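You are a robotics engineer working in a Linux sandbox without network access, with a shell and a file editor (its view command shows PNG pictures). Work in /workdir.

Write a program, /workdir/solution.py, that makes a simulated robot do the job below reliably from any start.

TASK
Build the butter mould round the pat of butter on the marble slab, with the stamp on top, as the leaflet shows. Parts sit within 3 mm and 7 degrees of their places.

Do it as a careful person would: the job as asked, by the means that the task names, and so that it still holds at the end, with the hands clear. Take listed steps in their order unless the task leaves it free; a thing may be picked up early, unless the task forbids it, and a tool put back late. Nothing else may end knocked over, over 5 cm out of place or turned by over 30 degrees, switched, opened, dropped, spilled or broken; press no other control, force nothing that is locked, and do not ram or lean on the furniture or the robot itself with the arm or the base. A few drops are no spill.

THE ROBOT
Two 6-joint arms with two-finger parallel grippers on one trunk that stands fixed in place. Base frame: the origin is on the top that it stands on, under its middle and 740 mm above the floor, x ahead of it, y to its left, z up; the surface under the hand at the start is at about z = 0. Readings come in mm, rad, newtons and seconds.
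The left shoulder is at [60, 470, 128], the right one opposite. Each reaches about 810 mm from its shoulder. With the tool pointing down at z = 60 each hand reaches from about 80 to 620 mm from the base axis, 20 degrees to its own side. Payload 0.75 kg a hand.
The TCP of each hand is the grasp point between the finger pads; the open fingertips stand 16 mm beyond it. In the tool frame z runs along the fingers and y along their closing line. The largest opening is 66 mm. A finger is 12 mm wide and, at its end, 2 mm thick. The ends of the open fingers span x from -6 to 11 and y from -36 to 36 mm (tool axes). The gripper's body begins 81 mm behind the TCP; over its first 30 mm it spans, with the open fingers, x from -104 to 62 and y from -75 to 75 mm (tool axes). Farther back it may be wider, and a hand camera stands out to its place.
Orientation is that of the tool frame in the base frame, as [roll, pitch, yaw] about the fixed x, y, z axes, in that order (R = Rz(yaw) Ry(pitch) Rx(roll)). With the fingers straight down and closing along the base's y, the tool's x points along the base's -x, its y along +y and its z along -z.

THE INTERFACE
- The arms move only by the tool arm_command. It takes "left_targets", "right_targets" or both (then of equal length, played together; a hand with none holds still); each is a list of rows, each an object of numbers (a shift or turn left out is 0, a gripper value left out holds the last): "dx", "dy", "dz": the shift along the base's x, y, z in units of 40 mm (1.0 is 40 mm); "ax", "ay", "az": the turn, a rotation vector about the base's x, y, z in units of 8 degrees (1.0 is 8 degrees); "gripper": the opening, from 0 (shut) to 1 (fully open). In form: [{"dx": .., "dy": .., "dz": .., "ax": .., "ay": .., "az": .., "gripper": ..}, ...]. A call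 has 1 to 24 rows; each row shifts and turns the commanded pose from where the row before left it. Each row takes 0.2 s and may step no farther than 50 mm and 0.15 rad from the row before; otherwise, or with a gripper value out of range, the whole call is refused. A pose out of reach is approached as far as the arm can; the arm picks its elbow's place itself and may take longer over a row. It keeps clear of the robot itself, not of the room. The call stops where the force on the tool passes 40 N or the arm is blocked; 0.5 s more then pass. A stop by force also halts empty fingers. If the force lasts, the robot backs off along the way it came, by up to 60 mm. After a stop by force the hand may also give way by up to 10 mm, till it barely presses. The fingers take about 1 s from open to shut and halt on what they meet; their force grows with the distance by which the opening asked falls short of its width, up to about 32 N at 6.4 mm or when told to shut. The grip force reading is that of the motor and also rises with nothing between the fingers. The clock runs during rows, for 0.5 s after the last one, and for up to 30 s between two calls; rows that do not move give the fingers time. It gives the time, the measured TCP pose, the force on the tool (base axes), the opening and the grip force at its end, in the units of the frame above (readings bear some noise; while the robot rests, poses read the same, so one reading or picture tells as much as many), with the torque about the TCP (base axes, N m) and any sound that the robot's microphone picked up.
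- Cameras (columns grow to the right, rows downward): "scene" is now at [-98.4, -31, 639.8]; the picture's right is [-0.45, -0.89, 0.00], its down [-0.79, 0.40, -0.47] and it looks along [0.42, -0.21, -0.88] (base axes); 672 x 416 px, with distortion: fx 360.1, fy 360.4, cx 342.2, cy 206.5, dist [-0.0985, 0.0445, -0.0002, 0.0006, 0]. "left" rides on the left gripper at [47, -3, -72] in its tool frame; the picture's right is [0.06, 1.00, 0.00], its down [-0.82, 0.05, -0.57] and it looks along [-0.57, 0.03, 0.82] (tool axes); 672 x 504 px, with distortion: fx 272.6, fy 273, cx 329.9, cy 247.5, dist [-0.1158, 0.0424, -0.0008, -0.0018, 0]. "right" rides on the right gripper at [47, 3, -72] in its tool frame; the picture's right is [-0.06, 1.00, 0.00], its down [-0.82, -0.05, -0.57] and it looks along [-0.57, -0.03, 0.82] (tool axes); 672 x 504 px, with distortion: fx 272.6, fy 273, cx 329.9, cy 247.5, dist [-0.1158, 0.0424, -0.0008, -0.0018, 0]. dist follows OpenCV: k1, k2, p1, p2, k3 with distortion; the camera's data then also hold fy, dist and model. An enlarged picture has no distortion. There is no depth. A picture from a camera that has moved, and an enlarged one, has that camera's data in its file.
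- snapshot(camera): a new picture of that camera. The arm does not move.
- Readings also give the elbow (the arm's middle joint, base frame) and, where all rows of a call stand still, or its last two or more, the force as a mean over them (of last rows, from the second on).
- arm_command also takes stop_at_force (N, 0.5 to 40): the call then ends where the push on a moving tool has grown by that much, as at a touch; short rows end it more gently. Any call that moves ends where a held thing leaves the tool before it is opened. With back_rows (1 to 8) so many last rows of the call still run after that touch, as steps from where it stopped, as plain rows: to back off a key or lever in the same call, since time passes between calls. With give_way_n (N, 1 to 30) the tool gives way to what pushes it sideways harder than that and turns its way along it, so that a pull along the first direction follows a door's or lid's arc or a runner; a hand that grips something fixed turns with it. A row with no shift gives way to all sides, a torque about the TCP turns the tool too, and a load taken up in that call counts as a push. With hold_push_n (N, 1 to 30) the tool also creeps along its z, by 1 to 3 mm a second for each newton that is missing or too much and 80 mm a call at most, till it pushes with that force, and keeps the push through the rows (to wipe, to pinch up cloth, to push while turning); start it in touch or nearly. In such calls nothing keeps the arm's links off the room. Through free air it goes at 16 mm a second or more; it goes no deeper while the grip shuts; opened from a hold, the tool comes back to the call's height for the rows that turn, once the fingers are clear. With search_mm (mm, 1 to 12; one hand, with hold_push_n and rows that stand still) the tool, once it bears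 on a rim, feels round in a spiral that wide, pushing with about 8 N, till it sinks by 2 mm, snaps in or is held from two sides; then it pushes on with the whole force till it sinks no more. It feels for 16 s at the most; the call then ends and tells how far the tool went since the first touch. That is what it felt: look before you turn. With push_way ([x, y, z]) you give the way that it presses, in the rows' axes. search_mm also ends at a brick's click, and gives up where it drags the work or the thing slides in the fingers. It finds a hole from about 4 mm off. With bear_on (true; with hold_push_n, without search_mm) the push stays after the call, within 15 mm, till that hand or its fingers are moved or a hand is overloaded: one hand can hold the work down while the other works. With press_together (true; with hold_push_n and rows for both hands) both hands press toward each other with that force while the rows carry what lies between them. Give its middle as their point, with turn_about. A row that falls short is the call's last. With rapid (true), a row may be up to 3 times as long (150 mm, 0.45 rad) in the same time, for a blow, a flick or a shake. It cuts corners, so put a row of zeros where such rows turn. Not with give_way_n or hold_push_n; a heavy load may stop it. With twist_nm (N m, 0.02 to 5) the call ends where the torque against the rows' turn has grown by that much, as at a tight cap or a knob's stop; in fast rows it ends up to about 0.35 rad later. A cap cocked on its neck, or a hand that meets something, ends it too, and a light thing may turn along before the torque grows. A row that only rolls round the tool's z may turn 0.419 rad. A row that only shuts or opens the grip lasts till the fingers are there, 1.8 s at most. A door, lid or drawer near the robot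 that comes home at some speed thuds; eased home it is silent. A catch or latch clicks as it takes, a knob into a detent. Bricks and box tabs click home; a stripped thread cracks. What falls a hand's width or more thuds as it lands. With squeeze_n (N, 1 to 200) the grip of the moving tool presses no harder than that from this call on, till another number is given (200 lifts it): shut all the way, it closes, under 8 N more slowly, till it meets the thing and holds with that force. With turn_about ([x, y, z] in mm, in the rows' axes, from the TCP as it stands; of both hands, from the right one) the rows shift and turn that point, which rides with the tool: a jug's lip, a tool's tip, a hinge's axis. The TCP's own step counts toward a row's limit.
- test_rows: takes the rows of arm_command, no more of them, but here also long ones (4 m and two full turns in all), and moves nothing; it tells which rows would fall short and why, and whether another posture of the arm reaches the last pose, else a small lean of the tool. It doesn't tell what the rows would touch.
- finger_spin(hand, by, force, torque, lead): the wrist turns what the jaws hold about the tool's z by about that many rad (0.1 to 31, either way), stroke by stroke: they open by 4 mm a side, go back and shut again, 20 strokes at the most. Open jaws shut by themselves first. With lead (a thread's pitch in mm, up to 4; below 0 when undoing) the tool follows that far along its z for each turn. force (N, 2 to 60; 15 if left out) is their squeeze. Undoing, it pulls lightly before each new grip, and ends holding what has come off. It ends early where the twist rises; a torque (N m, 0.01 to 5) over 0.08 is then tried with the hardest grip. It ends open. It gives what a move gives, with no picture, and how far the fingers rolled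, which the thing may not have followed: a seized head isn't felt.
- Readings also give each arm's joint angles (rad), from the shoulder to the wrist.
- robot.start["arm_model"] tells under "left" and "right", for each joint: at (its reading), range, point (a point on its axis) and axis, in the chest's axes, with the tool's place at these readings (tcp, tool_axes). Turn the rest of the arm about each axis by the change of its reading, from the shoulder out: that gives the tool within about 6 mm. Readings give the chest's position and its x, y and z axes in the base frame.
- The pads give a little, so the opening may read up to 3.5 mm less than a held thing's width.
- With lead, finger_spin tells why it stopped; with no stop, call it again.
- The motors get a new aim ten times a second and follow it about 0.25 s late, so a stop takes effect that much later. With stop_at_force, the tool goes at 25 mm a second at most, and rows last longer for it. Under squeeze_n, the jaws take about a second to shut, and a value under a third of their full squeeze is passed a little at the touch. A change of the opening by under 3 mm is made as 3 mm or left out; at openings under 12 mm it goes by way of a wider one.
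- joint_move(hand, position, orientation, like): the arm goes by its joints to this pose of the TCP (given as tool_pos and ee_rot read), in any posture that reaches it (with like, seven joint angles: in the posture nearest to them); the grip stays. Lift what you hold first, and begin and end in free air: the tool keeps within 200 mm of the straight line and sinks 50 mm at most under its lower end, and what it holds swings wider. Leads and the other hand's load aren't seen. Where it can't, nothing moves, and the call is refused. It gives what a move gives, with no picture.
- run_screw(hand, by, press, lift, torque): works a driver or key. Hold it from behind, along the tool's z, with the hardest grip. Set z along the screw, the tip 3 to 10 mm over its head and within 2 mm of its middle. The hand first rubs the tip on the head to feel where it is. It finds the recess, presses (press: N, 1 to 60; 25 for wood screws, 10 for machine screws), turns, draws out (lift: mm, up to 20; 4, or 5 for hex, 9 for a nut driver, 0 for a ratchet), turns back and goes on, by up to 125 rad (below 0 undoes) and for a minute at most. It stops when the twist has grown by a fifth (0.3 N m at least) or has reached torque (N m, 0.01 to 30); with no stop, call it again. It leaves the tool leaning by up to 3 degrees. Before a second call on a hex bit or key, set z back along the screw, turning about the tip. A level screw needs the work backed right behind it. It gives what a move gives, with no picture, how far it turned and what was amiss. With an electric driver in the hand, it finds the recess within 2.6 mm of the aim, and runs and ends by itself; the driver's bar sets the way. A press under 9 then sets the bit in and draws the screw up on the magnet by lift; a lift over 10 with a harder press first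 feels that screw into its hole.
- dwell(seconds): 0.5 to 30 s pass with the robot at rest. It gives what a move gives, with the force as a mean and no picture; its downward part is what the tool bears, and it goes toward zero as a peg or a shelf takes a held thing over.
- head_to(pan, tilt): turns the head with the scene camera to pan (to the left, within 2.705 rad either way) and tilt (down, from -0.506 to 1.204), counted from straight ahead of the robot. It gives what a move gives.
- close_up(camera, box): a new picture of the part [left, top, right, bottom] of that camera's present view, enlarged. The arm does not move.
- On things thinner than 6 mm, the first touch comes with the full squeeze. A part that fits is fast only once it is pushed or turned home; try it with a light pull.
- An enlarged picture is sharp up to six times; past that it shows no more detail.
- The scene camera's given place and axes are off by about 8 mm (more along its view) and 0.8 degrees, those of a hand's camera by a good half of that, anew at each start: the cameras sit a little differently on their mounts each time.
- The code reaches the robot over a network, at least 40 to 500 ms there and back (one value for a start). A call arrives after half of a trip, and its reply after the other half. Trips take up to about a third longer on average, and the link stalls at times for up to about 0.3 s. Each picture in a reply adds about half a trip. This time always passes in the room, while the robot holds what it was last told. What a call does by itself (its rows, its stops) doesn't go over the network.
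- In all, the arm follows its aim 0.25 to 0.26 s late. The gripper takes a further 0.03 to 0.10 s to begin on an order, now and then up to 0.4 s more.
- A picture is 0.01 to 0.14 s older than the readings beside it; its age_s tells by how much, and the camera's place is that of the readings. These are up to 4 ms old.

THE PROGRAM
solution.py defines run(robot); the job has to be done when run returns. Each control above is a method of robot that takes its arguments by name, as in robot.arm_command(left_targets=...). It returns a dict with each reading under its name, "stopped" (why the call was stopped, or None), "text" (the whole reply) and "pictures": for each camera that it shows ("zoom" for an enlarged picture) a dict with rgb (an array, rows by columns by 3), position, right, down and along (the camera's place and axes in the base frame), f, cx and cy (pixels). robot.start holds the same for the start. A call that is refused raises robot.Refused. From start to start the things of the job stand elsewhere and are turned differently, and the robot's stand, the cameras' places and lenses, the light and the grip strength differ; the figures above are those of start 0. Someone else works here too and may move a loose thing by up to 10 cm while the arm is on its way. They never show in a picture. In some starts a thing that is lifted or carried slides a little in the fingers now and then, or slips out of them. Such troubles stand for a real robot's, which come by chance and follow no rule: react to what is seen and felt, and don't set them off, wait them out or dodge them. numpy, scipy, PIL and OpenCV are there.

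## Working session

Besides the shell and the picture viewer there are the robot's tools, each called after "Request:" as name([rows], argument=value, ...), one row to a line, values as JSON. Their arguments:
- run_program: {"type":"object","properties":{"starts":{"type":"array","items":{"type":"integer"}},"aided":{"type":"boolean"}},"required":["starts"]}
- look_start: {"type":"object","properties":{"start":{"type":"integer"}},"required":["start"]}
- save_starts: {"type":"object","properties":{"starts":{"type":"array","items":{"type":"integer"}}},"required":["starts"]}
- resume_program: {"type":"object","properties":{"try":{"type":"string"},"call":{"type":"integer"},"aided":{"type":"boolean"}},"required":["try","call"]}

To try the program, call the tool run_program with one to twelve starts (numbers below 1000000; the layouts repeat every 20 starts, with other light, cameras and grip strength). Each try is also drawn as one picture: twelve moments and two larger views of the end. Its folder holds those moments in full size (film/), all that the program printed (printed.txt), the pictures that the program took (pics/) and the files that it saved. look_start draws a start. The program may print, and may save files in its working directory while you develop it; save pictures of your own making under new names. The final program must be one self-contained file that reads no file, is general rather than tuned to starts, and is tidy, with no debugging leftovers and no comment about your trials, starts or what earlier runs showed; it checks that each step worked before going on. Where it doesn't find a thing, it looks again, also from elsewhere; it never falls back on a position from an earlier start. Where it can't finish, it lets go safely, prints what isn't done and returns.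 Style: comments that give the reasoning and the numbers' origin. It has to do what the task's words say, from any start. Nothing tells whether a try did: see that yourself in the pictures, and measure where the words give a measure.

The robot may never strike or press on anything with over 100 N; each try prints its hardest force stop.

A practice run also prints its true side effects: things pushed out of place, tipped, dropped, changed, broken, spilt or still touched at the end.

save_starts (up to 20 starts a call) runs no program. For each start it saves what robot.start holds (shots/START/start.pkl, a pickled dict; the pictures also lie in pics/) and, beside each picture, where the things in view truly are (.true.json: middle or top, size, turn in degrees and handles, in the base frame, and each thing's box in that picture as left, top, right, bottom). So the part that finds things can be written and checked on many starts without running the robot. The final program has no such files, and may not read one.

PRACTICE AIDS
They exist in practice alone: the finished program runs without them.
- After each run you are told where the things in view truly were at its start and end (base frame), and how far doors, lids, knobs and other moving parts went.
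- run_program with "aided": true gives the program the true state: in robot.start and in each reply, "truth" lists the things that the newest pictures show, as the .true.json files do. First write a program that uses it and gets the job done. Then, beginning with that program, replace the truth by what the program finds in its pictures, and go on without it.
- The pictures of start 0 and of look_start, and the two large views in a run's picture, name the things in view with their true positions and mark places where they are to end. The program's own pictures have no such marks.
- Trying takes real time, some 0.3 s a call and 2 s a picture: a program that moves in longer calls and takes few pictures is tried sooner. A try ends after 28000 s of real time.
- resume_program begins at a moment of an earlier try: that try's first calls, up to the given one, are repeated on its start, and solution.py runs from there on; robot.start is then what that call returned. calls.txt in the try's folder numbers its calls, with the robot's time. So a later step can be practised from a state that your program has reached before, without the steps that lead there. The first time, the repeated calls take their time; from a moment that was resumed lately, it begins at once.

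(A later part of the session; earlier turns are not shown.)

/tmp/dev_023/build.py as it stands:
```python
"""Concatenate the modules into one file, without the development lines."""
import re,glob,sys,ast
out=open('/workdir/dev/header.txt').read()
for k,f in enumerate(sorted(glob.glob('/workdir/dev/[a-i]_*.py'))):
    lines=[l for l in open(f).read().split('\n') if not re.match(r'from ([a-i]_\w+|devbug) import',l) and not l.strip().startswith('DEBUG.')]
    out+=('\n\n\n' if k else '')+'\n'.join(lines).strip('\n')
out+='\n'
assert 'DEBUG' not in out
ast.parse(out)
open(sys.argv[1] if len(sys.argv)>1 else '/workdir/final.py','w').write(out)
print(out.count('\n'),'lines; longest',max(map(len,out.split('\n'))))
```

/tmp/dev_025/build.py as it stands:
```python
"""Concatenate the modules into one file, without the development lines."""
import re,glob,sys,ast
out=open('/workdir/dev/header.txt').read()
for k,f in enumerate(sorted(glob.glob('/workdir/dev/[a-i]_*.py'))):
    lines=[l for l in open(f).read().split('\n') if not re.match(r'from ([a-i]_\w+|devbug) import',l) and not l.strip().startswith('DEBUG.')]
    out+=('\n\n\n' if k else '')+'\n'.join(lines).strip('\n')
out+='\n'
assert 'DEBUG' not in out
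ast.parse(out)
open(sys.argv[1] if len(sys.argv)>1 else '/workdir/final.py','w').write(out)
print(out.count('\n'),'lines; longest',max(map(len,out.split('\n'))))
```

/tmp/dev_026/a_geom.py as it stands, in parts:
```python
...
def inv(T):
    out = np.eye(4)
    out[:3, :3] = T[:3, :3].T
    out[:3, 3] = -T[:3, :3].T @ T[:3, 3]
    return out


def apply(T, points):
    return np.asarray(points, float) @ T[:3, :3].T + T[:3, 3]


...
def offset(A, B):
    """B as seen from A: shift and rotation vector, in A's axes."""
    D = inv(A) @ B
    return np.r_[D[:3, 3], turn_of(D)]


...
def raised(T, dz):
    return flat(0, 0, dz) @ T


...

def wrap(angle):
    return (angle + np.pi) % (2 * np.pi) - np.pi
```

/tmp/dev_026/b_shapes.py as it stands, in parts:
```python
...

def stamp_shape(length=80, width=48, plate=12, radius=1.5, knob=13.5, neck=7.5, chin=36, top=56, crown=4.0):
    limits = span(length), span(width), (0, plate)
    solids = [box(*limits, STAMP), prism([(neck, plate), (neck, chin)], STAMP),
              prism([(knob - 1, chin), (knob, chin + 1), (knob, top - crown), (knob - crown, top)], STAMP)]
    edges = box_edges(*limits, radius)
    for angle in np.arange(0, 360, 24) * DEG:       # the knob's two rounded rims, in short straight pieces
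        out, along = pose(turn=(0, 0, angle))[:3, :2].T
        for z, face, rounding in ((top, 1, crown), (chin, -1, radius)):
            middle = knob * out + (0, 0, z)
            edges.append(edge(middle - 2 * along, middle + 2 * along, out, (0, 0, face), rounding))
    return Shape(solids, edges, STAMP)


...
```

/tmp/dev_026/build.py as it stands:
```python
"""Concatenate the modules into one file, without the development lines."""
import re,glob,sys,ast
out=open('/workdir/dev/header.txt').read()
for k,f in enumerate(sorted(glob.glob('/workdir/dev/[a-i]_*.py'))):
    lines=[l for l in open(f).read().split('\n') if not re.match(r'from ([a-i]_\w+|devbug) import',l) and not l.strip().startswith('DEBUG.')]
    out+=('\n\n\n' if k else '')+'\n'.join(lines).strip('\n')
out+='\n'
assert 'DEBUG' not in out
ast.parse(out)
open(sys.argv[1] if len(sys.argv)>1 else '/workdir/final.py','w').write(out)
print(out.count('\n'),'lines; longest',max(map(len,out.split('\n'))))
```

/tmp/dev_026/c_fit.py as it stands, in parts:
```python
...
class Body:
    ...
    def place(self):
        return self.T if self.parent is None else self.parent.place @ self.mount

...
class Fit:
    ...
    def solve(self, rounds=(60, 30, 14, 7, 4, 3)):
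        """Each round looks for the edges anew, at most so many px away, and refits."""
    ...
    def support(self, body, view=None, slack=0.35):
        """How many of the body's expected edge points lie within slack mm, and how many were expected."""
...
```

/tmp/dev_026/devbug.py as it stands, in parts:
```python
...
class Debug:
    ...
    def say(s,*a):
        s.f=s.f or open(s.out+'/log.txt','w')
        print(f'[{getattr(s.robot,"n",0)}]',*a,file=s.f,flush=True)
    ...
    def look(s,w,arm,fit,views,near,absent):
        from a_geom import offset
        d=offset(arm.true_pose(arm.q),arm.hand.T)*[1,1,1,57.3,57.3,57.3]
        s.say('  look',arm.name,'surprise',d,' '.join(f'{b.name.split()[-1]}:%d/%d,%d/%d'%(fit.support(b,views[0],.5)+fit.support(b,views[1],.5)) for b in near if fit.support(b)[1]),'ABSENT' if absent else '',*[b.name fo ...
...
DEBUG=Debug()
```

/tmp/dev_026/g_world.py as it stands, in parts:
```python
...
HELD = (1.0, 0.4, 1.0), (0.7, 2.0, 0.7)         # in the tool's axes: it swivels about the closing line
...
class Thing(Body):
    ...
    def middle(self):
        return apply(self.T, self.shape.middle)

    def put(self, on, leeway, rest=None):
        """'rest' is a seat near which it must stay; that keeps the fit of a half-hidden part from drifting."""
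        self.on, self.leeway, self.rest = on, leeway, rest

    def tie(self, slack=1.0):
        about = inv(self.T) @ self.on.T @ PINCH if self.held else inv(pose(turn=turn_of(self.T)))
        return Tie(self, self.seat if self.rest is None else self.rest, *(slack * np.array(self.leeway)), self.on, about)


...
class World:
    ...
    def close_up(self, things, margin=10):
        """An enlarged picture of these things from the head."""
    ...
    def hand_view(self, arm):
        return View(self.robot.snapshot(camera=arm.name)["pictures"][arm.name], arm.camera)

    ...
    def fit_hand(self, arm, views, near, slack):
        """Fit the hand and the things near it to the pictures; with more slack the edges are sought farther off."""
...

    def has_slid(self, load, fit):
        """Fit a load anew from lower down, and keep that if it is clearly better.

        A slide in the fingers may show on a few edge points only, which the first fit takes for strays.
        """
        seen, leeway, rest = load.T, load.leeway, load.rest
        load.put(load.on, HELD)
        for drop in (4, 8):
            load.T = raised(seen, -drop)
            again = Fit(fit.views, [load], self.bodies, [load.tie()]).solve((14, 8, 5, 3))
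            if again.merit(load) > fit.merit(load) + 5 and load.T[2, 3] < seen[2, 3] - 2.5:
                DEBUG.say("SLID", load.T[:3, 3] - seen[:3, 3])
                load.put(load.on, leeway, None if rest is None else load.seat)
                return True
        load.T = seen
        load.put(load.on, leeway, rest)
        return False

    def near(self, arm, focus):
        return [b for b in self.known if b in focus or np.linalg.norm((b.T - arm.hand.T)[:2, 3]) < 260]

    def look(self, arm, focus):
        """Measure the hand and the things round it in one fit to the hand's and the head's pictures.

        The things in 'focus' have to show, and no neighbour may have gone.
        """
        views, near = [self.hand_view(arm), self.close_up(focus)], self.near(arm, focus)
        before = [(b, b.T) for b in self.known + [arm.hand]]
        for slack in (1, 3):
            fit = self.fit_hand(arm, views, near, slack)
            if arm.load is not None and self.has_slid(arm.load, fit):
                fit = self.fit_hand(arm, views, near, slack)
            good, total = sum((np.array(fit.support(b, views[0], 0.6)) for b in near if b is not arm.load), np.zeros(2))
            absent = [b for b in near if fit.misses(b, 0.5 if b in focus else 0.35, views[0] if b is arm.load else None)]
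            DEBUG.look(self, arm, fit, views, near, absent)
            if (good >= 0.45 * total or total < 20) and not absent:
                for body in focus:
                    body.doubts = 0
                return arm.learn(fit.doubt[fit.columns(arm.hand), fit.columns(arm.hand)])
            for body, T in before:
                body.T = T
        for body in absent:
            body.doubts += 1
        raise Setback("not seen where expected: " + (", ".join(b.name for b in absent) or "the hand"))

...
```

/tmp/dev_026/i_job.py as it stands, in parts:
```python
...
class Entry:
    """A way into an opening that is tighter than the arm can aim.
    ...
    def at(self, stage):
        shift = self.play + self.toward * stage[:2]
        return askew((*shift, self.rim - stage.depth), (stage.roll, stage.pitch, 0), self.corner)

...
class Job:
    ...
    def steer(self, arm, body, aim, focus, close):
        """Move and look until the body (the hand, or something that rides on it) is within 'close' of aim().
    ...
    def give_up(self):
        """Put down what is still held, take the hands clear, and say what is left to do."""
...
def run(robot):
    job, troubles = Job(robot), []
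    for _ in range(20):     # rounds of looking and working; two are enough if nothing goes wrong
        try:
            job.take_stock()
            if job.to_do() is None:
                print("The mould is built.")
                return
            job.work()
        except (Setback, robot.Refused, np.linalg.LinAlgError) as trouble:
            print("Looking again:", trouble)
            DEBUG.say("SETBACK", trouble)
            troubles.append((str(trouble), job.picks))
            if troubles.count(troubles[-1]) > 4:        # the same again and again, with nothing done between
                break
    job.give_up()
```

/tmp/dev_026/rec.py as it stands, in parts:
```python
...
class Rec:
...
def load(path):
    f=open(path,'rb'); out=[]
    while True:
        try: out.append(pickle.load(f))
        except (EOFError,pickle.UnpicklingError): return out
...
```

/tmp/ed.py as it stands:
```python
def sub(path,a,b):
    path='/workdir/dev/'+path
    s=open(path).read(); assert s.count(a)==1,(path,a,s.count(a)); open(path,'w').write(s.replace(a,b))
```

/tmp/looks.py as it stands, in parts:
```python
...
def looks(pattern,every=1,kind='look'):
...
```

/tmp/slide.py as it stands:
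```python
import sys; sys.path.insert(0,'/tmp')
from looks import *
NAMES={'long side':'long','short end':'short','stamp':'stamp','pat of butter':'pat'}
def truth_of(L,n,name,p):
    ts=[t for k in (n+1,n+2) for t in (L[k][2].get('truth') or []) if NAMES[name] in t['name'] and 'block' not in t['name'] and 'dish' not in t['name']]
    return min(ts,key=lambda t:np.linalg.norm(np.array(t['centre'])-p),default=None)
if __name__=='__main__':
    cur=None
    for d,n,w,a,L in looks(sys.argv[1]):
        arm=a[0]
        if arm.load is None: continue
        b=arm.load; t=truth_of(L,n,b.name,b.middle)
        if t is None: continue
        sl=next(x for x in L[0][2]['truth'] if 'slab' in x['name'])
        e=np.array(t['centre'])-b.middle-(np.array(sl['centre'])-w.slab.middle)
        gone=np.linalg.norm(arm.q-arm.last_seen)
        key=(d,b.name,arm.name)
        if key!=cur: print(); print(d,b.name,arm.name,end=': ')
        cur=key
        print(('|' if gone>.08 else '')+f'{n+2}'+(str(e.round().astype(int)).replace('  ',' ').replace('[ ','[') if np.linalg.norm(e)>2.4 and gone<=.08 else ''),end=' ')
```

```bash
cd /workdir; python3 - <<'E'
import sys; sys.path.insert(0,'/tmp')
from ed import sub
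sub('g_world.py','''    def has_slid(self, load, fit):
        """Fit a load anew from lower down, and keep that if it is clearly better.

        A slide in the fingers may show on a few edge points only, which the first fit takes for strays.
        """
        seen, leeway, rest = load.T, load.leeway, load.rest
        load.put(load.on, HELD)
        for drop in (4, 8):
            load.T = raised(seen, -drop)
            again = Fit(fit.views, [load], self.bodies, [load.tie()]).solve((14, 8, 5, 3))
            if again.merit(load) > fit.merit(load) + 5 and load.T[2, 3] < seen[2, 3] - 2.5:
                DEBUG.say("SLID", load.T[:3, 3] - seen[:3, 3])
                load.put(load.on, leeway, None if rest is None else load.seat)
                return True
        load.T = seen
        load.put(load.on, leeway, rest)
        return False
''','''    def has_slid(self, load, fit, seat):
        """Fit a load anew from below its last seat in the hand, and keep that if it is clearly better.

        A slide in the fingers may show on a few edge points only, which the first fit takes for strays.
        """
        seen, leeway, rest = load.T, load.leeway, load.rest
        best = fit.merit(load) + 5, seen
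        load.put(load.on, HELD)
        for drop in (4, 8, 12):     # farther down, the fingertips would have lost it
            load.T = raised(load.on.T @ seat, -drop)
            merit = Fit(fit.views, [load], self.bodies, [load.tie()]).solve((14, 8, 5, 3)).merit(load)
            if merit > best[0] and load.T[2, 3] < seen[2, 3] - 2.5:
                best = merit, load.T
                DEBUG.say("SLID", load.T[:3, 3] - seen[:3, 3])
        load.T = best[1]
        load.put(load.on, leeway, rest if rest is None or load.T is seen else load.seat)
        return load.T is not seen
''')
sub('g_world.py','''        before = [(b, b.T) for b in self.known + [arm.hand]]
        for slack in (1, 3):
            fit = self.fit_hand(arm, views, near, slack)
            if arm.load is not None and self.has_slid(arm.load, fit):''','''        before, seat = [(b, b.T) for b in self.known + [arm.hand]], arm.load and arm.load.seat
        for slack in (1, 3):
            fit = self.fit_hand(arm, views, near, slack)
            if arm.load is not None and self.has_slid(arm.load, fit, seat):''')
E
cat > /tmp/knob.py <<'E'
import sys; sys.path.insert(0,'/tmp')
from slide import *
import b_shapes, g_world, copy
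VAR=[dict(),dict(knob=13.35),dict(knob=13.2),dict(crown=5.0),dict(crown=3.0),dict(chin=37)]
SH=[b_shapes.stamp_shape(**v) for v in VAR]
res=[]
for pat in sys.argv[1:]:
  k=0
  for d,n,w,a,L in looks(pat):
    arm=a[0]; b=arm.load
    if b is None or b.name!='stamp': continue
    t=truth_of(L,n,b.name,b.middle)
    if t is None or np.linalg.norm(t['centre']-b.middle)>5: continue
    k+=1
    if k%2: continue
    views=[w.hand_view(arm), w.close_up(a[1])]; near=w.near(arm,a[1])
    T0=[(x,x.T) for x in w.known+[arm.hand]]
    out=[]
    for sh in SH:
        for x,T in T0: x.T=T
        b.shape=sh; b.put(arm.hand,HELD)
        for _ in range(2): fit=w.fit_hand(arm,views,near,1)
        out.append((t['centre'][2]-b.middle[2],fit.support(b,views[0],0.15)[0],fit.support(b,views[1],0.2)[0]))
    over=np.abs(apply(inv(w.slab.T),b.middle)[:2]).max()<70
    res.append((over,out)); print(d,n,over,np.array(out).round(1).T.tolist(),flush=True)
for over in (0,1):
    v=np.array([o for ov,o in res if ov==over]); print(over,len(v),v.mean(0).round(2).T.tolist(),v.std(0)[:,0].round(2))
E
(python3 /tmp/knob.py '026_start2*' > /tmp/k1.txt 2>&1 & python3 /tmp/knob.py '026_start5*' > /tmp/k2.txt 2>&1; wait); tail -8 /tmp/k1.txt; tail -8 /tmp/k2.txt
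```

```text
026_start25 260 False [[0.6, 0.1, -0.0, -0.1, 1.7, 0.2], [58.0, 67.0, 68.0, 69.0, 57.0, 64.0], [44.0, 44.0, 43.0, 44.0, 45.0, 44.0]]
026_start25 266 True [[2.1, 1.6, 1.2, 1.2, 2.9, 1.5], [34.0, 33.0, 33.0, 33.0, 34.0, 34.0], [7.0, 8.0, 8.0, 8.0, 7.0, 8.0]]
026_start25 272 True [[2.1, 2.0, 1.4, 1.3, 2.8, 1.6], [33.0, 33.0, 33.0, 34.0, 34.0, 33.0], [6.0, 8.0, 7.0, 6.0, 6.0, 8.0]]
026_start25 278 True [[1.5, 1.0, 0.6, 0.6, 2.4, 0.9], [32.0, 32.0, 31.0, 31.0, 33.0, 31.0], [0.0, 0.0, 0.0, 0.0, 0.0, 0.0]]
026_start25 284 True [[1.6, 1.1, 0.6, 0.6, 2.5, 1.0], [18.0, 18.0, 19.0, 18.0, 19.0, 18.0], [0.0, 0.0, 0.0, 0.0, 0.0, 0.0]]
026_start25 290 True [[1.7, 1.1, 0.5, 0.6, 2.6, 1.1], [16.0, 16.0, 16.0, 12.0, 19.0, 14.0], [0.0, 0.0, 0.0, 0.0, 0.0, 0.0]]
0 1 [[0.58, 0.12, -0.03, -0.1, 1.72, 0.21], [58.0, 67.0, 68.0, 69.0, 57.0, 64.0], [44.0, 44.0, 43.0, 44.0, 45.0, 44.0]] [0. 0. 0. 0. 0. 0.]
1 10 [[1.34, 0.86, 0.33, 0.39, 2.28, 0.73], [27.5, 27.0, 26.9, 26.5, 27.9, 26.2], [4.2, 4.6, 4.5, 4.3, 4.4, 4.5]] [0.52 0.61 0.63 0.56 0.43 0.56]
  arrmean = um.true_divide(arrmean, div, out=arrmean,
numpy/_core/_methods.py:214: RuntimeWarning: invalid value encountered in scalar divide
  ret = ret.dtype.type(ret / rcount)
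Traceback (most recent call last):
  File "/tmp/knob.py", line 27, in <module>
    v=np.array([o for ov,o in res if ov==over]); print(over,len(v),v.mean(0).round(2).T.tolist(),v.std(0)[:,0].round(2))
                                                                                                 ~~~~~~~~^^^^^
IndexError: invalid index to scalar variable.
```

```bash
cd /workdir; grep -h True /tmp/k1.txt /tmp/k2.txt | python3 -c "
import sys,numpy as np
v=np.array([eval(l.split('True')[1]) for l in sys.stdin]); print(len(v),v.mean(0).round(2),v.std(0)[0].round(2))"; grep -h False /tmp/k1.txt /tmp/k2.txt
```

```text
16 [[ 1.17  0.69  0.15  0.24  2.06  0.56]
 [26.19 26.31 26.62 25.75 26.31 25.81]
 [ 3.06  3.5   3.31  3.12  3.12  3.12]] [0.66 0.63 0.61 0.55 0.82 0.56]
026_start25 260 False [[0.6, 0.1, -0.0, -0.1, 1.7, 0.2], [58.0, 67.0, 68.0, 69.0, 57.0, 64.0], [44.0, 44.0, 43.0, 44.0, 45.0, 44.0]]
```

```bash
cd /workdir; sed -i 's/knob=13.5, neck=7.5, chin=36, top=56, crown=4.0/knob=13.4, neck=7.5, chin=36, top=56, crown=4.7/' dev/b_shapes.py
cat > /tmp/slid2.py <<'E'
import sys; sys.path.insert(0,'/tmp')
from slide import *
said=[]
DEBUG.say=lambda *a: said.append(a)
DEBUG.look=lambda *a: None
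k=0; errs=[]
for pat in sys.argv[1:]:
  for d,n,w,a,L in looks(pat):
    arm=a[0]; b=arm.load
    if b is None: continue
    gone=np.linalg.norm(arm.q-arm.last_seen); k+=1
    if gone<.08 and k%4: continue
    t=truth_of(L,n,b.name,b.middle)
    if t is None: continue
    said.clear(); res=''
    try: w.look(*a)
    except Setback as e: res=str(e)
    except AssertionError: continue
    sl=next(x for x in L[0][2]['truth'] if 'slab' in x['name'])
    e=np.array(t['centre'])-b.middle-(np.array(sl['centre'])-w.slab.middle)
    s=[x for x in said if x[0]=='SLID']
    if s or abs(e[2])>2.5 or res: print(d,n+2,b.name,round(gone,2),e.round(1),[x[1].round(1).tolist() for x in s],res,flush=True)
    errs.append(e)
print(len(errs))
E
(timeout 560 python3 /tmp/slid2.py '026_start26' '026_start2[345]' '024_*' > /tmp/k1.txt 2>&1 & timeout 560 python3 /tmp/slid2.py '026_start5*' '025_*' > /tmp/k2.txt 2>&1; wait); cat /tmp/k1.txt /tmp/k2.txt
```

```text
026_start26 308 stamp 3.79 [  1.5  -0.1 -13.1] [] 
026_start26 314 stamp 0.43 [-1.7  3.7 -3. ] [[-0.9, 0.4, -8.1]] 
026_start26 317 stamp 0.07 [-1.7  3.7 -0.5] [[0.4, -0.7, -4.4]] 
026_start25 30 pat of butter 0.17 [-2.9 -1.2  3. ] [] 
026_start25 36 pat of butter 0.1 [-0.1  0.6  2.5] [] 
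024_start22 30 pat of butter 0.12 [-4.3  0.   3.3] [] 
024_start41 247 short end 0.09 [-0.4 -1.1 -4.6] [] 
024_start41 250 short end 0.03 [-0.5 -0.6 -1. ] [[-1.3, 0.1, -5.0]] 
024_start41 312 stamp 0.14 [ 2.2 -1.9 -2.9] [] 
024_start47 30 pat of butter 0.14 [ 0.4 -1.9  2.6] [] 
288
026_start57 40 pat of butter 0.1 [-0.4 -0.1  2.5] [] 
026_start59 30 pat of butter 0.13 [-1.7  0.4  2.9] [] 
026_start59 186 short end 0.35 [-1.5  0.8  3.7] [] 
026_start59 227 short end 2.38 [ 0.7  0.9 -2.8] [] 
025_start50 406 stamp 0.15 [-4.8 -0.6  6.3] [] 
025_start55 240 short end 2.84 [0.1 0.  0.2] [[0.9, -0.0, -3.2]] 
430
```

```bash
cd /workdir; cat > /tmp/s308.py <<'E'
import sys; sys.path.insert(0,'/tmp')
from slide import *
for d,n,w,a,L in looks('026_start26'):
    if n+2!=308: continue
    arm=a[0]; b=arm.load; seat=b.seat
    views=[w.hand_view(arm), w.close_up(a[1])]; near=w.near(arm,a[1])
    fit=w.fit_hand(arm,views,near,1)
    t=truth_of(L,n,b.name,b.middle); sl=next(x for x in L[0][2]['truth'] if 'slab' in x['name'])
    err=lambda: (np.array(t['centre'])-b.middle-(np.array(sl['centre'])-w.slab.middle)).round(1)
    print('first',fit.merit(b),[fit.support(b,v,0.5) for v in views],err(),offset(seat,b.seat)/IN_DEGREES)
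    for drop in (0,4,8,12,14,16):
        b.T=raised(b.on.T@seat,-drop); e0=err()
        f=Fit(views,[b],w.bodies,[b.tie()]).solve((14,8,5,3))
        print(drop,f.merit(b),[f.support(b,v,0.5) for v in views],e0,err())
E
python3 /tmp/s308.py
```

```text
first 19.0 [(25, 39), (10, 28)] [  1.5  -0.1 -13.1] [ 3.94  3.85 -2.93  4.25 -4.87  3.57]
0 -25.5 [(8, 51), (1, 27)] [ -0.2   1.4 -16.3] [  0.2   1.1 -15.7]
4 5.5 [(17, 44), (11, 29)] [ -0.2   1.4 -12.3] [  0.7   0.1 -13.2]
8 -5.0 [(16, 44), (6, 32)] [-0.2  1.4 -8.3] [ 0.3  0.2 -8.3]
12 12.5 [(20, 45), (15, 35)] [-0.2  1.4 -4.3] [ 1.2 -0.2 -3.7]
14 21.0 [(19, 46), (22, 35)] [-0.2  1.4 -2.3] [ 1.5 -0.2 -2.8]
16 26.0 [(26, 52), (20, 34)] [-0.2  1.4 -0.3] [-0.3  0.3 -0.4]
```

```bash
cd /workdir; sed -i 's/for drop in (4, 8, 12):     # farther down/for drop in (4, 8, 12, 16):     # farther down/' dev/g_world.py; python3 dev/build.py && cp final.py solution.py; python3 -m pyflakes solution.py 2>&1 | head; python3 - <<'E'
import ast,re,collections
src=open('/workdir/solution.py').read(); t=ast.parse(src)
names=collections.Counter(re.findall(r'[A-Za-z_]\w*',src))
# names defined but used once only
for n in ast.walk(t):
    if isinstance(n,(ast.FunctionDef,ast.ClassDef)) and names[n.name]<2: print('unused def',n.name)
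    if isinstance(n,ast.Name) and isinstance(n.ctx,ast.Store) and names[n.id]<2: print('unused name',n.id,n.lineno)
    if isinstance(n,ast.Attribute) and isinstance(n.ctx,ast.Store) and names[n.attr]<2: print('unused attr',n.attr,n.lineno)
# locals stored but never loaded
for f in ast.walk(t):
    if isinstance(f,ast.FunctionDef):
        st={x.id for x in ast.walk(f) if isinstance(x,ast.Name) and isinstance(x.ctx,ast.Store)}|{a.arg for a in f.args.args}
        ld={x.id for x in ast.walk(f) if isinstance(x,ast.Name) and isinstance(x.ctx,ast.Load)}
        u=st-ld-{'_','self'}
        if u: print('local',f.name,u)
E
grep -nE "#.*(start [0-9]|trial|tried|earlier|run [0-9])" solution.py; grep -nE "open\(|import |print\(" solution.py; awk 'length>125' solution.py | wc -l
```

```text
2175 lines; longest 131
python3.13: No module named pyflakes
unused def wrap
11:import contextlib
12:import heapq
13:import itertools
14:from collections import namedtuple
16:import cv2
17:import numpy as np
18:from scipy.ndimage import gaussian_filter1d
19:from scipy.spatial import ConvexHull
20:from scipy.spatial.transform import Rotation
2158:        print("Not finished.  Not in place:", ", ".join(loose) or "none seen, but the last check failed")
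2167:                print("The mould is built.")
2171:            print("Looking again:", trouble)
4
```

```bash
cd /workdir; grep -n "wrap" dev/*.py | head; python3 - <<'E'
import sys; sys.path.insert(0,'/tmp')
from ed import sub
sub('a_geom.py','''


def wrap(angle):
    return (angle + np.pi) % (2 * np.pi) - np.pi''','')
sub('i_job.py','''        except (Setback, robot.Refused, np.linalg.LinAlgError) as trouble:''','''        except (Setback, robot.Refused, ValueError, cv2.error) as trouble:      # the last two: a fit that has run wild''')
s=open('/tmp/looks.py').read()
open('/tmp/looks.py','w').write(s+'\ndef wrap(a): return (a+np.pi)%(2*np.pi)-np.pi\n')
E
tail -5 dev/a_geom.py; awk 'length>125 {print FILENAME": "FNR": "$0}' final.py
cat > solution.py <<'E'
import sys; sys.path.insert(0,'/workdir/dev')
import i_job, states
from i_job import DEBUG
from rec import Rec
class Stop(Exception): pass
def run(robot):
    robot=DEBUG.robot=Rec(robot)
    def put_side(self,arm,place):
        self.give_up(); raise Stop
    i_job.Job.put_side=put_side
    try: i_job.run(robot)
    except Stop: pass
E
```

```text
dev/a_geom.py:75:def wrap(angle):
dev/states.py:26:        def wrap(name=name,old=getattr(W,name)):
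dev/states.py:31:        wrap()
    return A @ pose(d[:3] * s, d[3:] * s)


def unit(v):
    return v / np.maximum(np.linalg.norm(v, axis=-1, keepdims=True), 1e-9)
final.py: 464:     score = peak * np.maximum(likeness, 0.4 * (crack | faint)) * np.sqrt(slope) * np.exp(-0.5 * (steps / reach[:, None]) ** 2)
final.py: 1707: STAMP_ENTRIES = (Entry(30, (40, 0, 0), (1, 0), (-3, 0, -5, 0, 7), (-3, 0, 4.7, 0, 7), (0, 0, 4.7, 0, 7), (-0.3, 0, 8.5, 0, 1)),
final.py: 1708:                  Entry(16, (0, 24, 0), (0, 1), (0, -2, -4, -9, 0), (0, -2, 4.2, -9, 0), (0, 0, 4.2, -9, 0), (0, 0, 10, -4, 0)))
final.py: 1917:             self.steer(arm, arm.load, lambda: place() @ entry.at(stage), [arm.load, self.world.slab], (1.3, 1.1, 2, 1.2, 1.2, 0.8))
```

Request:
run_program(starts=[28], aided=true)

```text
start 28: the program ran to its end; ended at 190 s after 95 calls; force stops 0; side effects: none; picture: runs/027_start28/film.png
truly, at the start (base frame, mm): grooved marble slab middle [394.0, -74.0, 12.0], turned 91.0 degrees; long mould side middle [316.0, -277.0, 39.0], turned -126.0 degrees; short mould end middle [281.0, 123.0, 41.0], turned -106.0 degrees; long mould side middle [361.0, -311.0, 39.0], turned -126.0 degrees; short mould end middle [266.0, 71.0, 41.0], turned -106.0 degrees; pat of butter middle [418.0, 133.0, 22.0], turned -93.0 degrees; butter stamp middle [149.0, -176.0, 28.0], turned 47.0 degrees; small slotted block middle [274.0, 97.0, 10.0], turned -106.0 degrees; butter dish middle [418.0, 133.0, 6.0], turned -97.0 degrees; long slotted block middle [338.0, -294.0, 10.0], turned -126.0 degrees; leaflet middle [592.0, -12.0, 133.0], turned -92.0 degrees
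truly, at the end (base frame, mm): grooved marble slab middle [394.0, -74.0, 12.0], turned 91.0 degrees; long mould side middle [252.0, -86.0, 31.0], turned -60.0 degrees; short mould end middle [281.0, 123.0, 41.0], turned -106.0 degrees; long mould side middle [359.0, -312.0, 39.0], turned -126.0 degrees; short mould end middle [266.0, 71.0, 41.0], turned -106.0 degrees; pat of butter middle [394.0, -73.0, 42.0], turned -87.0 degrees; butter stamp middle [149.0, -176.0, 28.0], turned 47.0 degrees; long slotted block middle [337.0, -294.0, 10.0], turned -126.0 degrees; butter dish middle [418.0, 133.0, 6.0], turned -97.0 degrees; small slotted block middle [274.0, 97.0, 10.0], turned -106.0 degrees
Looking again: the right arm stopped: stopped in row 5 (right hand): the held thing left the tool; the commanded pose is now the measured one
Not finished.  Not in place: long side, long side, short end, short end, stamp
```

```bash
cd /workdir; python3 - <<'E'
import sys; sys.path.insert(0,'/tmp')
from ed import sub
sub('c_fit.py','''    score = peak * np.maximum(likeness, 0.4 * (crack | faint)) * np.sqrt(slope) * np.exp(-0.5 * (steps / reach[:, None]) ** 2)
''','''    nearness = np.exp(-0.5 * (steps / reach[:, None]) ** 2)
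    score = peak * np.maximum(likeness, 0.4 * (crack | faint)) * np.sqrt(slope) * nearness
''')
sub('i_job.py','''STAMP_ENTRIES = (Entry(30, (40, 0, 0), (1, 0), (-3, 0, -5, 0, 7), (-3, 0, 4.7, 0, 7), (0, 0, 4.7, 0, 7), (-0.3, 0, 8.5, 0, 1)),
                 Entry(16, (0, 24, 0), (0, 1), (0, -2, -4, -9, 0), (0, -2, 4.2, -9, 0), (0, 0, 4.2, -9, 0), (0, 0, 10, -4, 0)))''',
'''STAMP_ENTRIES = (Entry(30, (40, 0, 0), (1, 0),
                       (-3, 0, -5, 0, 7), (-3, 0, 4.7, 0, 7), (0, 0, 4.7, 0, 7), (-0.3, 0, 8.5, 0, 1)),
                 Entry(16, (0, 24, 0), (0, 1),
                       (0, -2, -4, -9, 0), (0, -2, 4.2, -9, 0), (0, 0, 4.2, -9, 0), (0, 0, 10, -4, 0)))''')
sub('i_job.py','''            self.steer(arm, arm.load, lambda: place() @ entry.at(stage), [arm.load, self.world.slab], (1.3, 1.1, 2, 1.2, 1.2, 0.8))''',
'''            self.steer(arm, arm.load, lambda: place() @ entry.at(stage), [arm.load, self.world.slab],
                       (1.3, 1.1, 2, 1.2, 1.2, 0.8))''')
E
python3 dev/build.py && cp final.py solution.py && cp final.py /tmp/final_b.py && python3 -c "import solution" ; rm -rf /tmp/dev_028; cp -r dev /tmp/dev_028
```

```text
2175 lines; longest 124
```

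Request:
run_program(starts=[160,161,162,163,164,165,166,167,168,169])

```text
start 160: the program ran to its end; ended at 425 s after 328 calls; force stops 0; side effects: none; picture: runs/028_start160/film.png
truly, at the start (base frame, mm): grooved marble slab middle [236.0, -100.0, 12.0], turned -46.0 degrees; long mould side middle [302.0, -314.0, 39.0], turned -117.0 degrees; short mould end middle [213.0, 155.0, 41.0], turned -79.0 degrees; long mould side middle [352.0, -339.0, 39.0], turned -117.0 degrees; short mould end middle [223.0, 102.0, 41.0], turned -79.0 degrees; pat of butter middle [394.0, 97.0, 22.0], turned -96.0 degrees; butter stamp middle [391.0, -198.0, 28.0], turned 88.0 degrees; butter dish middle [394.0, 97.0, 6.0], turned -100.0 degrees; long slotted block middle [327.0, -327.0, 10.0], turned -117.0 degrees; small slotted block middle [218.0, 129.0, 10.0], turned -79.0 degrees; leaflet middle [566.0, -101.0, 133.0], turned -89.0 degrees
truly, at the end (base frame, mm): grooved marble slab middle [236.0, -100.0, 12.0], turned -46.0 degrees; long mould side middle [213.0, -121.0, 45.0], turned -46.0 degrees; short mould end middle [204.0, -67.0, 57.0], turned 134.0 degrees; long mould side middle [257.0, -78.0, 45.0], turned 134.0 degrees; short mould end middle [266.0, -132.0, 57.0], turned 134.0 degrees; pat of butter middle [236.0, -101.0, 42.0], turned -46.0 degrees; butter stamp middle [235.0, -100.0, 88.0], turned 134.0 degrees; long slotted block middle [326.0, -326.0, 10.0], turned -117.0 degrees; small slotted block middle [218.0, 129.0, 10.0], turned -79.0 degrees; butter dish middle [394.0, 97.0, 6.0], turned -100.0 degrees; leaflet middle [566.0, -101.0, 133.0], turned -89.0 degrees
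Looking again: not seen where expected: long block
The mould is built.

start 161: the program ran to its end; ended at 403 s after 334 calls; force stops 0; side effects: none; picture: runs/028_start161/film.png
truly, at the start (base frame, mm): grooved marble slab middle [231.0, -95.0, 12.0], turned -91.0 degrees; long mould side middle [185.0, -309.0, 39.0], turned -88.0 degrees; short mould end middle [161.0, 120.0, 41.0], turned -100.0 degrees; long mould side middle [241.0, -307.0, 39.0], turned -88.0 degrees; short mould end middle [152.0, 67.0, 41.0], turned -100.0 degrees; pat of butter middle [304.0, 139.0, 22.0], turned -72.0 degrees; butter stamp middle [351.0, -147.0, 28.0], turned -80.0 degrees; butter dish middle [304.0, 139.0, 6.0], turned -76.0 degrees; leaflet middle [530.0, -184.0, 133.0], turned -96.0 degrees; small slotted block middle [157.0, 94.0, 10.0], turned -100.0 degrees; long slotted block middle [213.0, -308.0, 10.0], turned -88.0 degrees
truly, at the end (base frame, mm): grooved marble slab middle [231.0, -95.0, 12.0], turned -91.0 degrees; long mould side middle [201.0, -94.0, 45.0], turned -91.0 degrees; short mould end middle [232.0, -50.0, 57.0], turned -91.0 degrees; long mould side middle [262.0, -95.0, 45.0], turned 89.0 degrees; short mould end middle [230.0, -140.0, 57.0], turned -91.0 degrees; pat of butter middle [232.0, -94.0, 42.0], turned -90.0 degrees; butter stamp middle [231.0, -95.0, 88.0], turned -91.0 degrees; long slotted block middle [211.0, -308.0, 10.0], turned -88.0 degrees; leaflet middle [530.0, -184.0, 133.0], turned -96.0 degrees; butter dish middle [304.0, 139.0, 6.0], turned -76.0 degrees; small slotted block middle [156.0, 91.0, 10.0], turned -100.0 degrees
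Looking again: the short end has come down on something
The mould is built.

start 162: the program ran to its end; ended at 570 s after 360 calls; force stops 0; side effects: none; picture: runs/028_start162/film.png
truly, at the start (base frame, mm): grooved marble slab middle [287.0, -38.0, 12.0], turned 163.0 degrees; long mould side middle [381.0, -289.0, 39.0], turned -80.0 degrees; short mould end middle [167.0, 147.0, 41.0], turned -51.0 degrees; long mould side middle [436.0, -279.0, 39.0], turned -80.0 degrees; short mould end middle [201.0, 105.0, 41.0], turned -51.0 degrees; pat of butter middle [446.0, 146.0, 22.0], turned -82.0 degrees; butter stamp middle [76.0, -152.0, 28.0], turned 32.0 degrees; butter dish middle [446.0, 146.0, 6.0], turned -86.0 degrees; small slotted block middle [184.0, 126.0, 10.0], turned -51.0 degrees; long slotted block middle [408.0, -284.0, 10.0], turned -80.0 degrees; leaflet middle [618.0, -146.0, 133.0], turned -92.0 degrees
truly, at the end (base frame, mm): grooved marble slab middle [287.0, -38.0, 12.0], turned 163.0 degrees; long mould side middle [297.0, -10.0, 45.0], turned 163.0 degrees; short mould end middle [245.0, -26.0, 57.0], turned 163.0 degrees; long mould side middle [279.0, -68.0, 45.0], turned -17.0 degrees; short mould end middle [330.0, -53.0, 57.0], turned -17.0 degrees; pat of butter middle [286.0, -39.0, 42.0], turned -17.0 degrees; butter stamp middle [287.0, -39.0, 88.0], turned -16.0 degrees; long slotted block middle [407.0, -284.0, 10.0], turned -80.0 degrees; small slotted block middle [183.0, 127.0, 10.0], turned -51.0 degrees; butter dish middle [446.0, 146.0, 6.0], turned -86.0 degrees; leaflet middle [618.0, -146.0, 133.0], turned -92.0 degrees
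The mould is built.

start 163: the program ran to its end; ended at 445 s after 345 calls; force stops 0; side effects: none; picture: runs/028_start163/film.png
truly, at the start (base frame, mm): grooved marble slab middle [219.0, 13.0, 12.0], turned -84.0 degrees; long mould side middle [354.0, -116.0, 39.0], turned -59.0 degrees; short mould end middle [177.0, 226.0, 41.0], turned -79.0 degrees; long mould side middle [402.0, -87.0, 39.0], turned -59.0 degrees; short mould end middle [187.0, 173.0, 41.0], turned -79.0 degrees; pat of butter middle [373.0, 209.0, 22.0], turned -106.0 degrees; butter stamp middle [155.0, -205.0, 28.0], turned 103.0 degrees; butter dish middle [373.0, 209.0, 6.0], turned -110.0 degrees; long slotted block middle [378.0, -101.0, 10.0], turned -59.0 degrees; leaflet middle [585.0, -36.0, 133.0], turned -98.0 degrees; small slotted block middle [182.0, 200.0, 10.0], turned -79.0 degrees
truly, at the end (base frame, mm): grooved marble slab middle [219.0, 13.0, 12.0], turned -84.0 degrees; long mould side middle [250.0, 15.0, 45.0], turned 96.0 degrees; short mould end middle [214.0, 57.0, 57.0], turned -84.0 degrees; long mould side middle [189.0, 9.0, 45.0], turned -84.0 degrees; short mould end middle [225.0, -33.0, 57.0], turned 96.0 degrees; pat of butter middle [218.0, 14.0, 42.0], turned -85.0 degrees; butter stamp middle [219.0, 12.0, 88.0], turned 96.0 degrees; butter dish middle [373.0, 209.0, 6.0], turned -110.0 degrees; small slotted block middle [182.0, 200.0, 10.0], turned -79.0 degrees; long slotted block middle [375.0, -103.0, 10.0], turned -59.0 degrees
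The mould is built.

start 164: the program ran to its end; ended at 483 s after 350 calls; force stops 0; side effects: none; picture: runs/028_start164/film.png
truly, at the start (base frame, mm): grooved marble slab middle [209.0, -59.0, 12.0], turned -31.0 degrees; long mould side middle [234.0, -259.0, 39.0], turned -94.0 degrees; short mould end middle [177.0, 193.0, 41.0], turned -78.0 degrees; long mould side middle [289.0, -263.0, 39.0], turned -94.0 degrees; short mould end middle [188.0, 140.0, 41.0], turned -78.0 degrees; pat of butter middle [298.0, 159.0, 22.0], turned -71.0 degrees; butter stamp middle [118.0, -232.0, 28.0], turned -32.0 degrees; long slotted block middle [262.0, -261.0, 10.0], turned -94.0 degrees; leaflet middle [524.0, 18.0, 133.0], turned -99.0 degrees; butter dish middle [298.0, 159.0, 6.0], turned -75.0 degrees; small slotted block middle [183.0, 167.0, 10.0], turned -78.0 degrees
truly, at the end (base frame, mm): grooved marble slab middle [209.0, -59.0, 12.0], turned -31.0 degrees; long mould side middle [225.0, -34.0, 45.0], turned 149.0 degrees; short mould end middle [249.0, -82.0, 57.0], turned 148.0 degrees; long mould side middle [194.0, -86.0, 45.0], turned -31.0 degrees; short mould end middle [170.0, -37.0, 57.0], turned -32.0 degrees; pat of butter middle [208.0, -59.0, 42.0], turned -31.0 degrees; butter stamp middle [210.0, -59.0, 88.0], turned -32.0 degrees; long slotted block middle [260.0, -261.0, 10.0], turned -94.0 degrees; butter dish middle [298.0, 159.0, 6.0], turned -75.0 degrees; small slotted block middle [182.0, 170.0, 10.0], turned -78.0 degrees
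Looking again: not seen where expected: stamp
The mould is built.

start 165: the program ran to its end; ended at 523 s after 385 calls; force stops 0; side effects: none; picture: runs/028_start165/film.png
truly, at the start (base frame, mm): grooved marble slab middle [159.0, 62.0, 12.0], turned -86.0 degrees; long mould side middle [201.0, -136.0, 39.0], turned -103.0 degrees; short mould end middle [36.0, 189.0, 41.0], turned -99.0 degrees; long mould side middle [256.0, -149.0, 39.0], turned -103.0 degrees; short mould end middle [28.0, 136.0, 41.0], turned -99.0 degrees; pat of butter middle [291.0, 240.0, 22.0], turned -85.0 degrees; butter stamp middle [46.0, -109.0, 28.0], turned -92.0 degrees; butter dish middle [291.0, 240.0, 6.0], turned -89.0 degrees; long slotted block middle [229.0, -142.0, 10.0], turned -103.0 degrees
truly, at the end (base frame, mm): grooved marble slab middle [159.0, 62.0, 12.0], turned -86.0 degrees; long mould side middle [189.0, 63.0, 45.0], turned 94.0 degrees; short mould end middle [162.0, 16.0, 57.0], turned 94.0 degrees; long mould side middle [128.0, 58.0, 45.0], turned -86.0 degrees; short mould end middle [155.0, 106.0, 57.0], turned -86.0 degrees; butter stamp middle [158.0, 61.0, 88.0], turned 94.0 degrees; butter dish middle [291.0, 240.0, 6.0], turned -89.0 degrees; long slotted block middle [229.0, -143.0, 10.0], turned -104.0 degrees; small slotted block middle [32.0, 165.0, 10.0], turned -98.0 degrees; leaflet middle [482.0, -1.0, 133.0], turned -94.0 degrees
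Looking again: the right arm stopped: stopped in row 12 (right hand): the held thing left the tool; the commanded pose is now the measured one
Looking again: not seen where expected: stamp
The mould is built.

start 166: the program ran to its end; ended at 481 s after 365 calls; force stops 0; side effects: none; picture: runs/028_start166/film.png
truly, at the start (base frame, mm): grooved marble slab middle [207.0, -8.0, 12.0], turned -81.0 degrees; long mould side middle [245.0, -209.0, 39.0], turned -106.0 degrees; short mould end middle [41.0, 157.0, 41.0], turned -108.0 degrees; long mould side middle [298.0, -224.0, 39.0], turned -106.0 degrees; short mould end middle [24.0, 105.0, 41.0], turned -108.0 degrees; pat of butter middle [248.0, 203.0, 22.0], turned -104.0 degrees; butter stamp middle [30.0, -119.0, 28.0], turned 176.0 degrees; leaflet middle [467.0, -92.0, 133.0], turned -92.0 degrees; long slotted block middle [272.0, -217.0, 10.0], turned -106.0 degrees; butter dish middle [248.0, 203.0, 6.0], turned -108.0 degrees; small slotted block middle [32.0, 131.0, 10.0], turned -108.0 degrees
truly, at the end (base frame, mm): grooved marble slab middle [207.0, -8.0, 12.0], turned -81.0 degrees; long mould side middle [177.0, -13.0, 45.0], turned -81.0 degrees; short mould end middle [215.0, -52.0, 57.0], turned -81.0 degrees; long mould side middle [237.0, -3.0, 45.0], turned 99.0 degrees; short mould end middle [200.0, 37.0, 57.0], turned -81.0 degrees; pat of butter middle [207.0, -8.0, 42.0], turned -81.0 degrees; butter stamp middle [207.0, -7.0, 88.0], turned 99.0 degrees; long slotted block middle [271.0, -217.0, 10.0], turned -106.0 degrees; butter dish middle [248.0, 203.0, 6.0], turned -108.0 degrees; leaflet middle [467.0, -92.0, 133.0], turned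 -92.0 degrees; small slotted block middle [32.0, 131.0, 10.0], turned -108.0 degrees
Looking again: the short end has come down on something
The mould is built.

start 167: the program ran to its end; ended at 502 s after 308 calls; force stops 0; side effects: none; picture: runs/028_start167/film.png
truly, at the start (base frame, mm): grooved marble slab middle [351.0, -48.0, 12.0], turned -129.0 degrees; long mould side middle [407.0, -248.0, 39.0], turned -114.0 degrees; short mould end middle [174.0, 141.0, 41.0], turned -114.0 degrees; long mould side middle [458.0, -271.0, 39.0], turned -114.0 degrees; short mould end middle [152.0, 91.0, 41.0], turned -114.0 degrees; pat of butter middle [432.0, 172.0, 22.0], turned -102.0 degrees; butter stamp middle [133.0, -172.0, 28.0], turned 35.0 degrees; butter dish middle [432.0, 172.0, 6.0], turned -106.0 degrees; small slotted block middle [163.0, 116.0, 10.0], turned -114.0 degrees; long slotted block middle [432.0, -259.0, 10.0], turned -114.0 degrees; leaflet middle [630.0, -130.0, 133.0], turned -91.0 degrees
truly, at the end (base frame, mm): grooved marble slab middle [351.0, -48.0, 12.0], turned -129.0 degrees; long mould side middle [328.0, -29.0, 45.0], turned -129.0 degrees; short mould end middle [379.0, -14.0, 57.0], turned -130.0 degrees; long mould side middle [374.0, -67.0, 45.0], turned 50.0 degrees; short mould end middle [322.0, -82.0, 57.0], turned -130.0 degrees; pat of butter middle [351.0, -49.0, 42.0], turned -129.0 degrees; butter stamp middle [351.0, -48.0, 88.0], turned 50.0 degrees; long slotted block middle [430.0, -259.0, 10.0], turned -114.0 degrees; butter dish middle [432.0, 172.0, 6.0], turned -106.0 degrees; small slotted block middle [163.0, 117.0, 10.0], turned -114.0 degrees; leaflet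 middle [630.0, -130.0, 133.0], turned -91.0 degrees
Looking again: not seen where expected: long block
The mould is built.

start 168: the program ran to its end; ended at 477 s after 359 calls; force stops 0; side effects: none; picture: runs/028_start168/film.png
truly, at the start (base frame, mm): grooved marble slab middle [394.0, -74.0, 12.0], turned 91.0 degrees; long mould side middle [316.0, -277.0, 39.0], turned -126.0 degrees; short mould end middle [281.0, 123.0, 41.0], turned -106.0 degrees; long mould side middle [361.0, -311.0, 39.0], turned -126.0 degrees; short mould end middle [266.0, 71.0, 41.0], turned -106.0 degrees; pat of butter middle [418.0, 133.0, 22.0], turned -93.0 degrees; butter stamp middle [149.0, -176.0, 28.0], turned 47.0 degrees; small slotted block middle [274.0, 97.0, 10.0], turned -106.0 degrees; butter dish middle [418.0, 133.0, 6.0], turned -97.0 degrees; leaflet middle [592.0, -12.0, 133.0], turned -92.0 degrees; long slotted block middle [338.0, -294.0, 10.0], turned -126.0 degrees
truly, at the end (base frame, mm): grooved marble slab middle [394.0, -74.0, 12.0], turned 91.0 degrees; long mould side middle [424.0, -75.0, 45.0], turned 91.0 degrees; short mould end middle [395.0, -120.0, 57.0], turned -89.0 degrees; long mould side middle [364.0, -76.0, 45.0], turned -89.0 degrees; short mould end middle [392.0, -30.0, 57.0], turned -89.0 degrees; butter stamp middle [394.0, -74.0, 88.0], turned -89.0 degrees; long slotted block middle [337.0, -294.0, 10.0], turned -126.0 degrees; butter dish middle [418.0, 133.0, 6.0], turned -97.0 degrees; small slotted block middle [273.0, 98.0, 10.0], turned -106.0 degrees
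The mould is built.

start 169: the program ran to its end; ended at 450 s after 326 calls; force stops 0; side effects: none; picture: runs/028_start169/film.png
truly, at the start (base frame, mm): grooved marble slab middle [332.0, -47.0, 12.0], turned -20.0 degrees; long mould side middle [345.0, -237.0, 39.0], turned -84.0 degrees; short mould end middle [300.0, 178.0, 41.0], turned -103.0 degrees; long mould side middle [401.0, -231.0, 39.0], turned -84.0 degrees; short mould end middle [288.0, 125.0, 41.0], turned -103.0 degrees; pat of butter middle [444.0, 134.0, 22.0], turned -85.0 degrees; butter stamp middle [89.0, -240.0, 28.0], turned -20.0 degrees; long slotted block middle [373.0, -234.0, 10.0], turned -84.0 degrees; small slotted block middle [294.0, 152.0, 10.0], turned -103.0 degrees; butter dish middle [444.0, 134.0, 6.0], turned -89.0 degrees; leaflet middle [638.0, 9.0, 133.0], turned -85.0 degrees
truly, at the end (base frame, mm): grooved marble slab middle [332.0, -47.0, 12.0], turned -20.0 degrees; long mould side middle [322.0, -76.0, 45.0], turned -20.0 degrees; short mould end middle [290.0, -31.0, 57.0], turned 161.0 degrees; long mould side middle [342.0, -19.0, 45.0], turned 160.0 degrees; short mould end middle [374.0, -63.0, 57.0], turned 160.0 degrees; pat of butter middle [331.0, -47.0, 42.0], turned -20.0 degrees; butter stamp middle [333.0, -47.0, 88.0], turned 161.0 degrees; long slotted block middle [369.0, -234.0, 10.0], turned -84.0 degrees; small slotted block middle [294.0, 151.0, 10.0], turned -103.0 degrees; butter dish middle [444.0, 134.0, 6.0], turned -89.0 degrees
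The mould is built.
```

```bash
cd /workdir; ls runs/028_start165 runs/028_start165/film; cat runs/028_start165/printed.txt; cat > /tmp/endscore.py <<'E'
import numpy as np,sys
NOM={'p':[(0,0,42)],'t':[(0,0,88)],'s':[(0,30.5,45),(0,-30.5,45)],'e':[(45,0,57),(-45,0,57)]}
for line in sys.stdin:
    if not line.strip(): continue
    name,*items=line.split('|'); n,x0,y0,a0=name.split(); x0,y0,a0=map(float,(x0,y0,a0))
    c,s=np.cos(np.radians(a0)),np.sin(np.radians(a0)); out=[]; worst=0
    for it in items:
        k,*v=it.split(); x,y,z,a=map(float,v)
        p=np.array([c*(x-x0)+s*(y-y0),-s*(x-x0)+c*(y-y0),z])
        e=min(np.linalg.norm(p-q) for q in NOM[k]); da=abs((a-a0+90)%180-90)
        # a side's notches are in its +y face
        inward='' if k!='s' else ('in' if np.cos(np.radians(a-a0))*p[1]<0 else 'OUT')
        out.append(f'{k}:{e:.1f}/{da:.0f}{inward}'); worst=max(worst,e)
    print(n,f'worst {worst:.1f}',*out)
E
python3 /tmp/endscore.py <<'E'
160 236 -100 -46|s 213 -121 45 -46|e 204 -67 57 134|s 257 -78 45 134|e 266 -132 57 134|p 236 -101 42 -46|t 235 -100 88 134
161 231 -95 -91|s 201 -94 45 -91|e 232 -50 57 -91|s 262 -95 45 89|e 230 -140 57 -91|p 232 -94 42 -90|t 231 -95 88 -91
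162 287 -38 163|s 297 -10 45 163|e 245 -26 57 163|s 279 -68 45 -17|e 330 -53 57 -17|p 286 -39 42 -17|t 287 -39 88 -16
163 219 13 -84|s 250 15 45 96|e 214 57 57 -84|s 189 9 45 -84|e 225 -33 57 96|p 218 14 42 -85|t 219 12 88 96
164 209 -59 -31|s 225 -34 45 149|e 249 -82 57 148|s 194 -86 45 -31|e 170 -37 57 -32|p 208 -59 42 -31|t 210 -59 88 -32
165 159 62 -86|s 189 63 45 94|e 162 16 57 94|s 128 58 45 -86|e 155 106 57 -86|t 158 61 88 94
166 207 -8 -81|s 177 -13 45 -81|e 215 -52 57 -81|s 237 -3 45 99|e 200 37 57 -81|p 207 -8 42 -81|t 207 -7 88 99
167 351 -48 -129|s 328 -29 45 -129|e 379 -14 57 -130|s 374 -67 45 50|e 322 -82 57 -130|p 351 -49 42 -129|t 351 -48 88 50
168 394 -74 91|s 424 -75 45 91|e 395 -120 57 -89|s 364 -76 45 -89|e 392 -30 57 -89|t 394 -74 88 -89
169 332 -47 -20|s 322 -76 45 -20|e 290 -31 57 161|s 342 -19 45 160|e 374 -63 57 160|p 331 -47 42 -20|t 333 -47 88 161
E
```

```text
runs/028_start165:
calls.txt
film
film.png
pics
printed.txt
solution.py

runs/028_start165/film:
00_0s.png
01_20s.png
02_47s.png
03_76s.png
04_101s.png
05_132s.png
06_176s.png
07_226s.png
08_281s.png
09_351s.png
10_447s.png
11_523s.png
Looking again: the right arm stopped: stopped in row 12 (right hand): the held thing left the tool; the commanded pose is now the measured one
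Looking again: not seen where expected: stamp
The mould is built.
160 worst 1.3 s:1.1/0in e:1.0/0 s:1.2/0in e:1.3/0 p:1.0/0 t:1.0/0
161 worst 1.4 s:0.7/0in e:0.2/0 s:0.7/0in e:0.2/0 p:1.4/1 t:0.0/0
162 worst 1.8 s:1.6/0in e:1.6/0 s:1.2/0in e:1.8/0 p:1.4/0 t:1.0/1
163 worst 1.8 s:1.4/0in e:0.8/0 s:0.9/0in e:1.8/0 p:1.4/1 t:1.0/0
164 worst 1.4 s:1.2/0in e:1.4/1 s:1.1/0in e:1.3/1 p:1.0/0 t:1.0/1
165 worst 2.0 s:1.2/0in e:1.1/0 s:2.0/0in e:1.2/0 t:1.4/0
166 worst 1.1 s:0.3/0in e:1.1/0 s:0.3/0in e:0.6/0 p:0.0/0 t:1.0/0
167 worst 1.2 s:0.7/0in e:1.0/1 s:0.7/1in e:1.2/1 p:1.0/0 t:0.0/1
168 worst 1.6 s:1.6/0in e:1.0/0 s:1.5/0in e:1.6/0 t:0.0/0
169 worst 1.0 s:0.5/0in e:0.7/1 s:0.8/0in e:0.7/0 p:1.0/0 t:1.0/1
```

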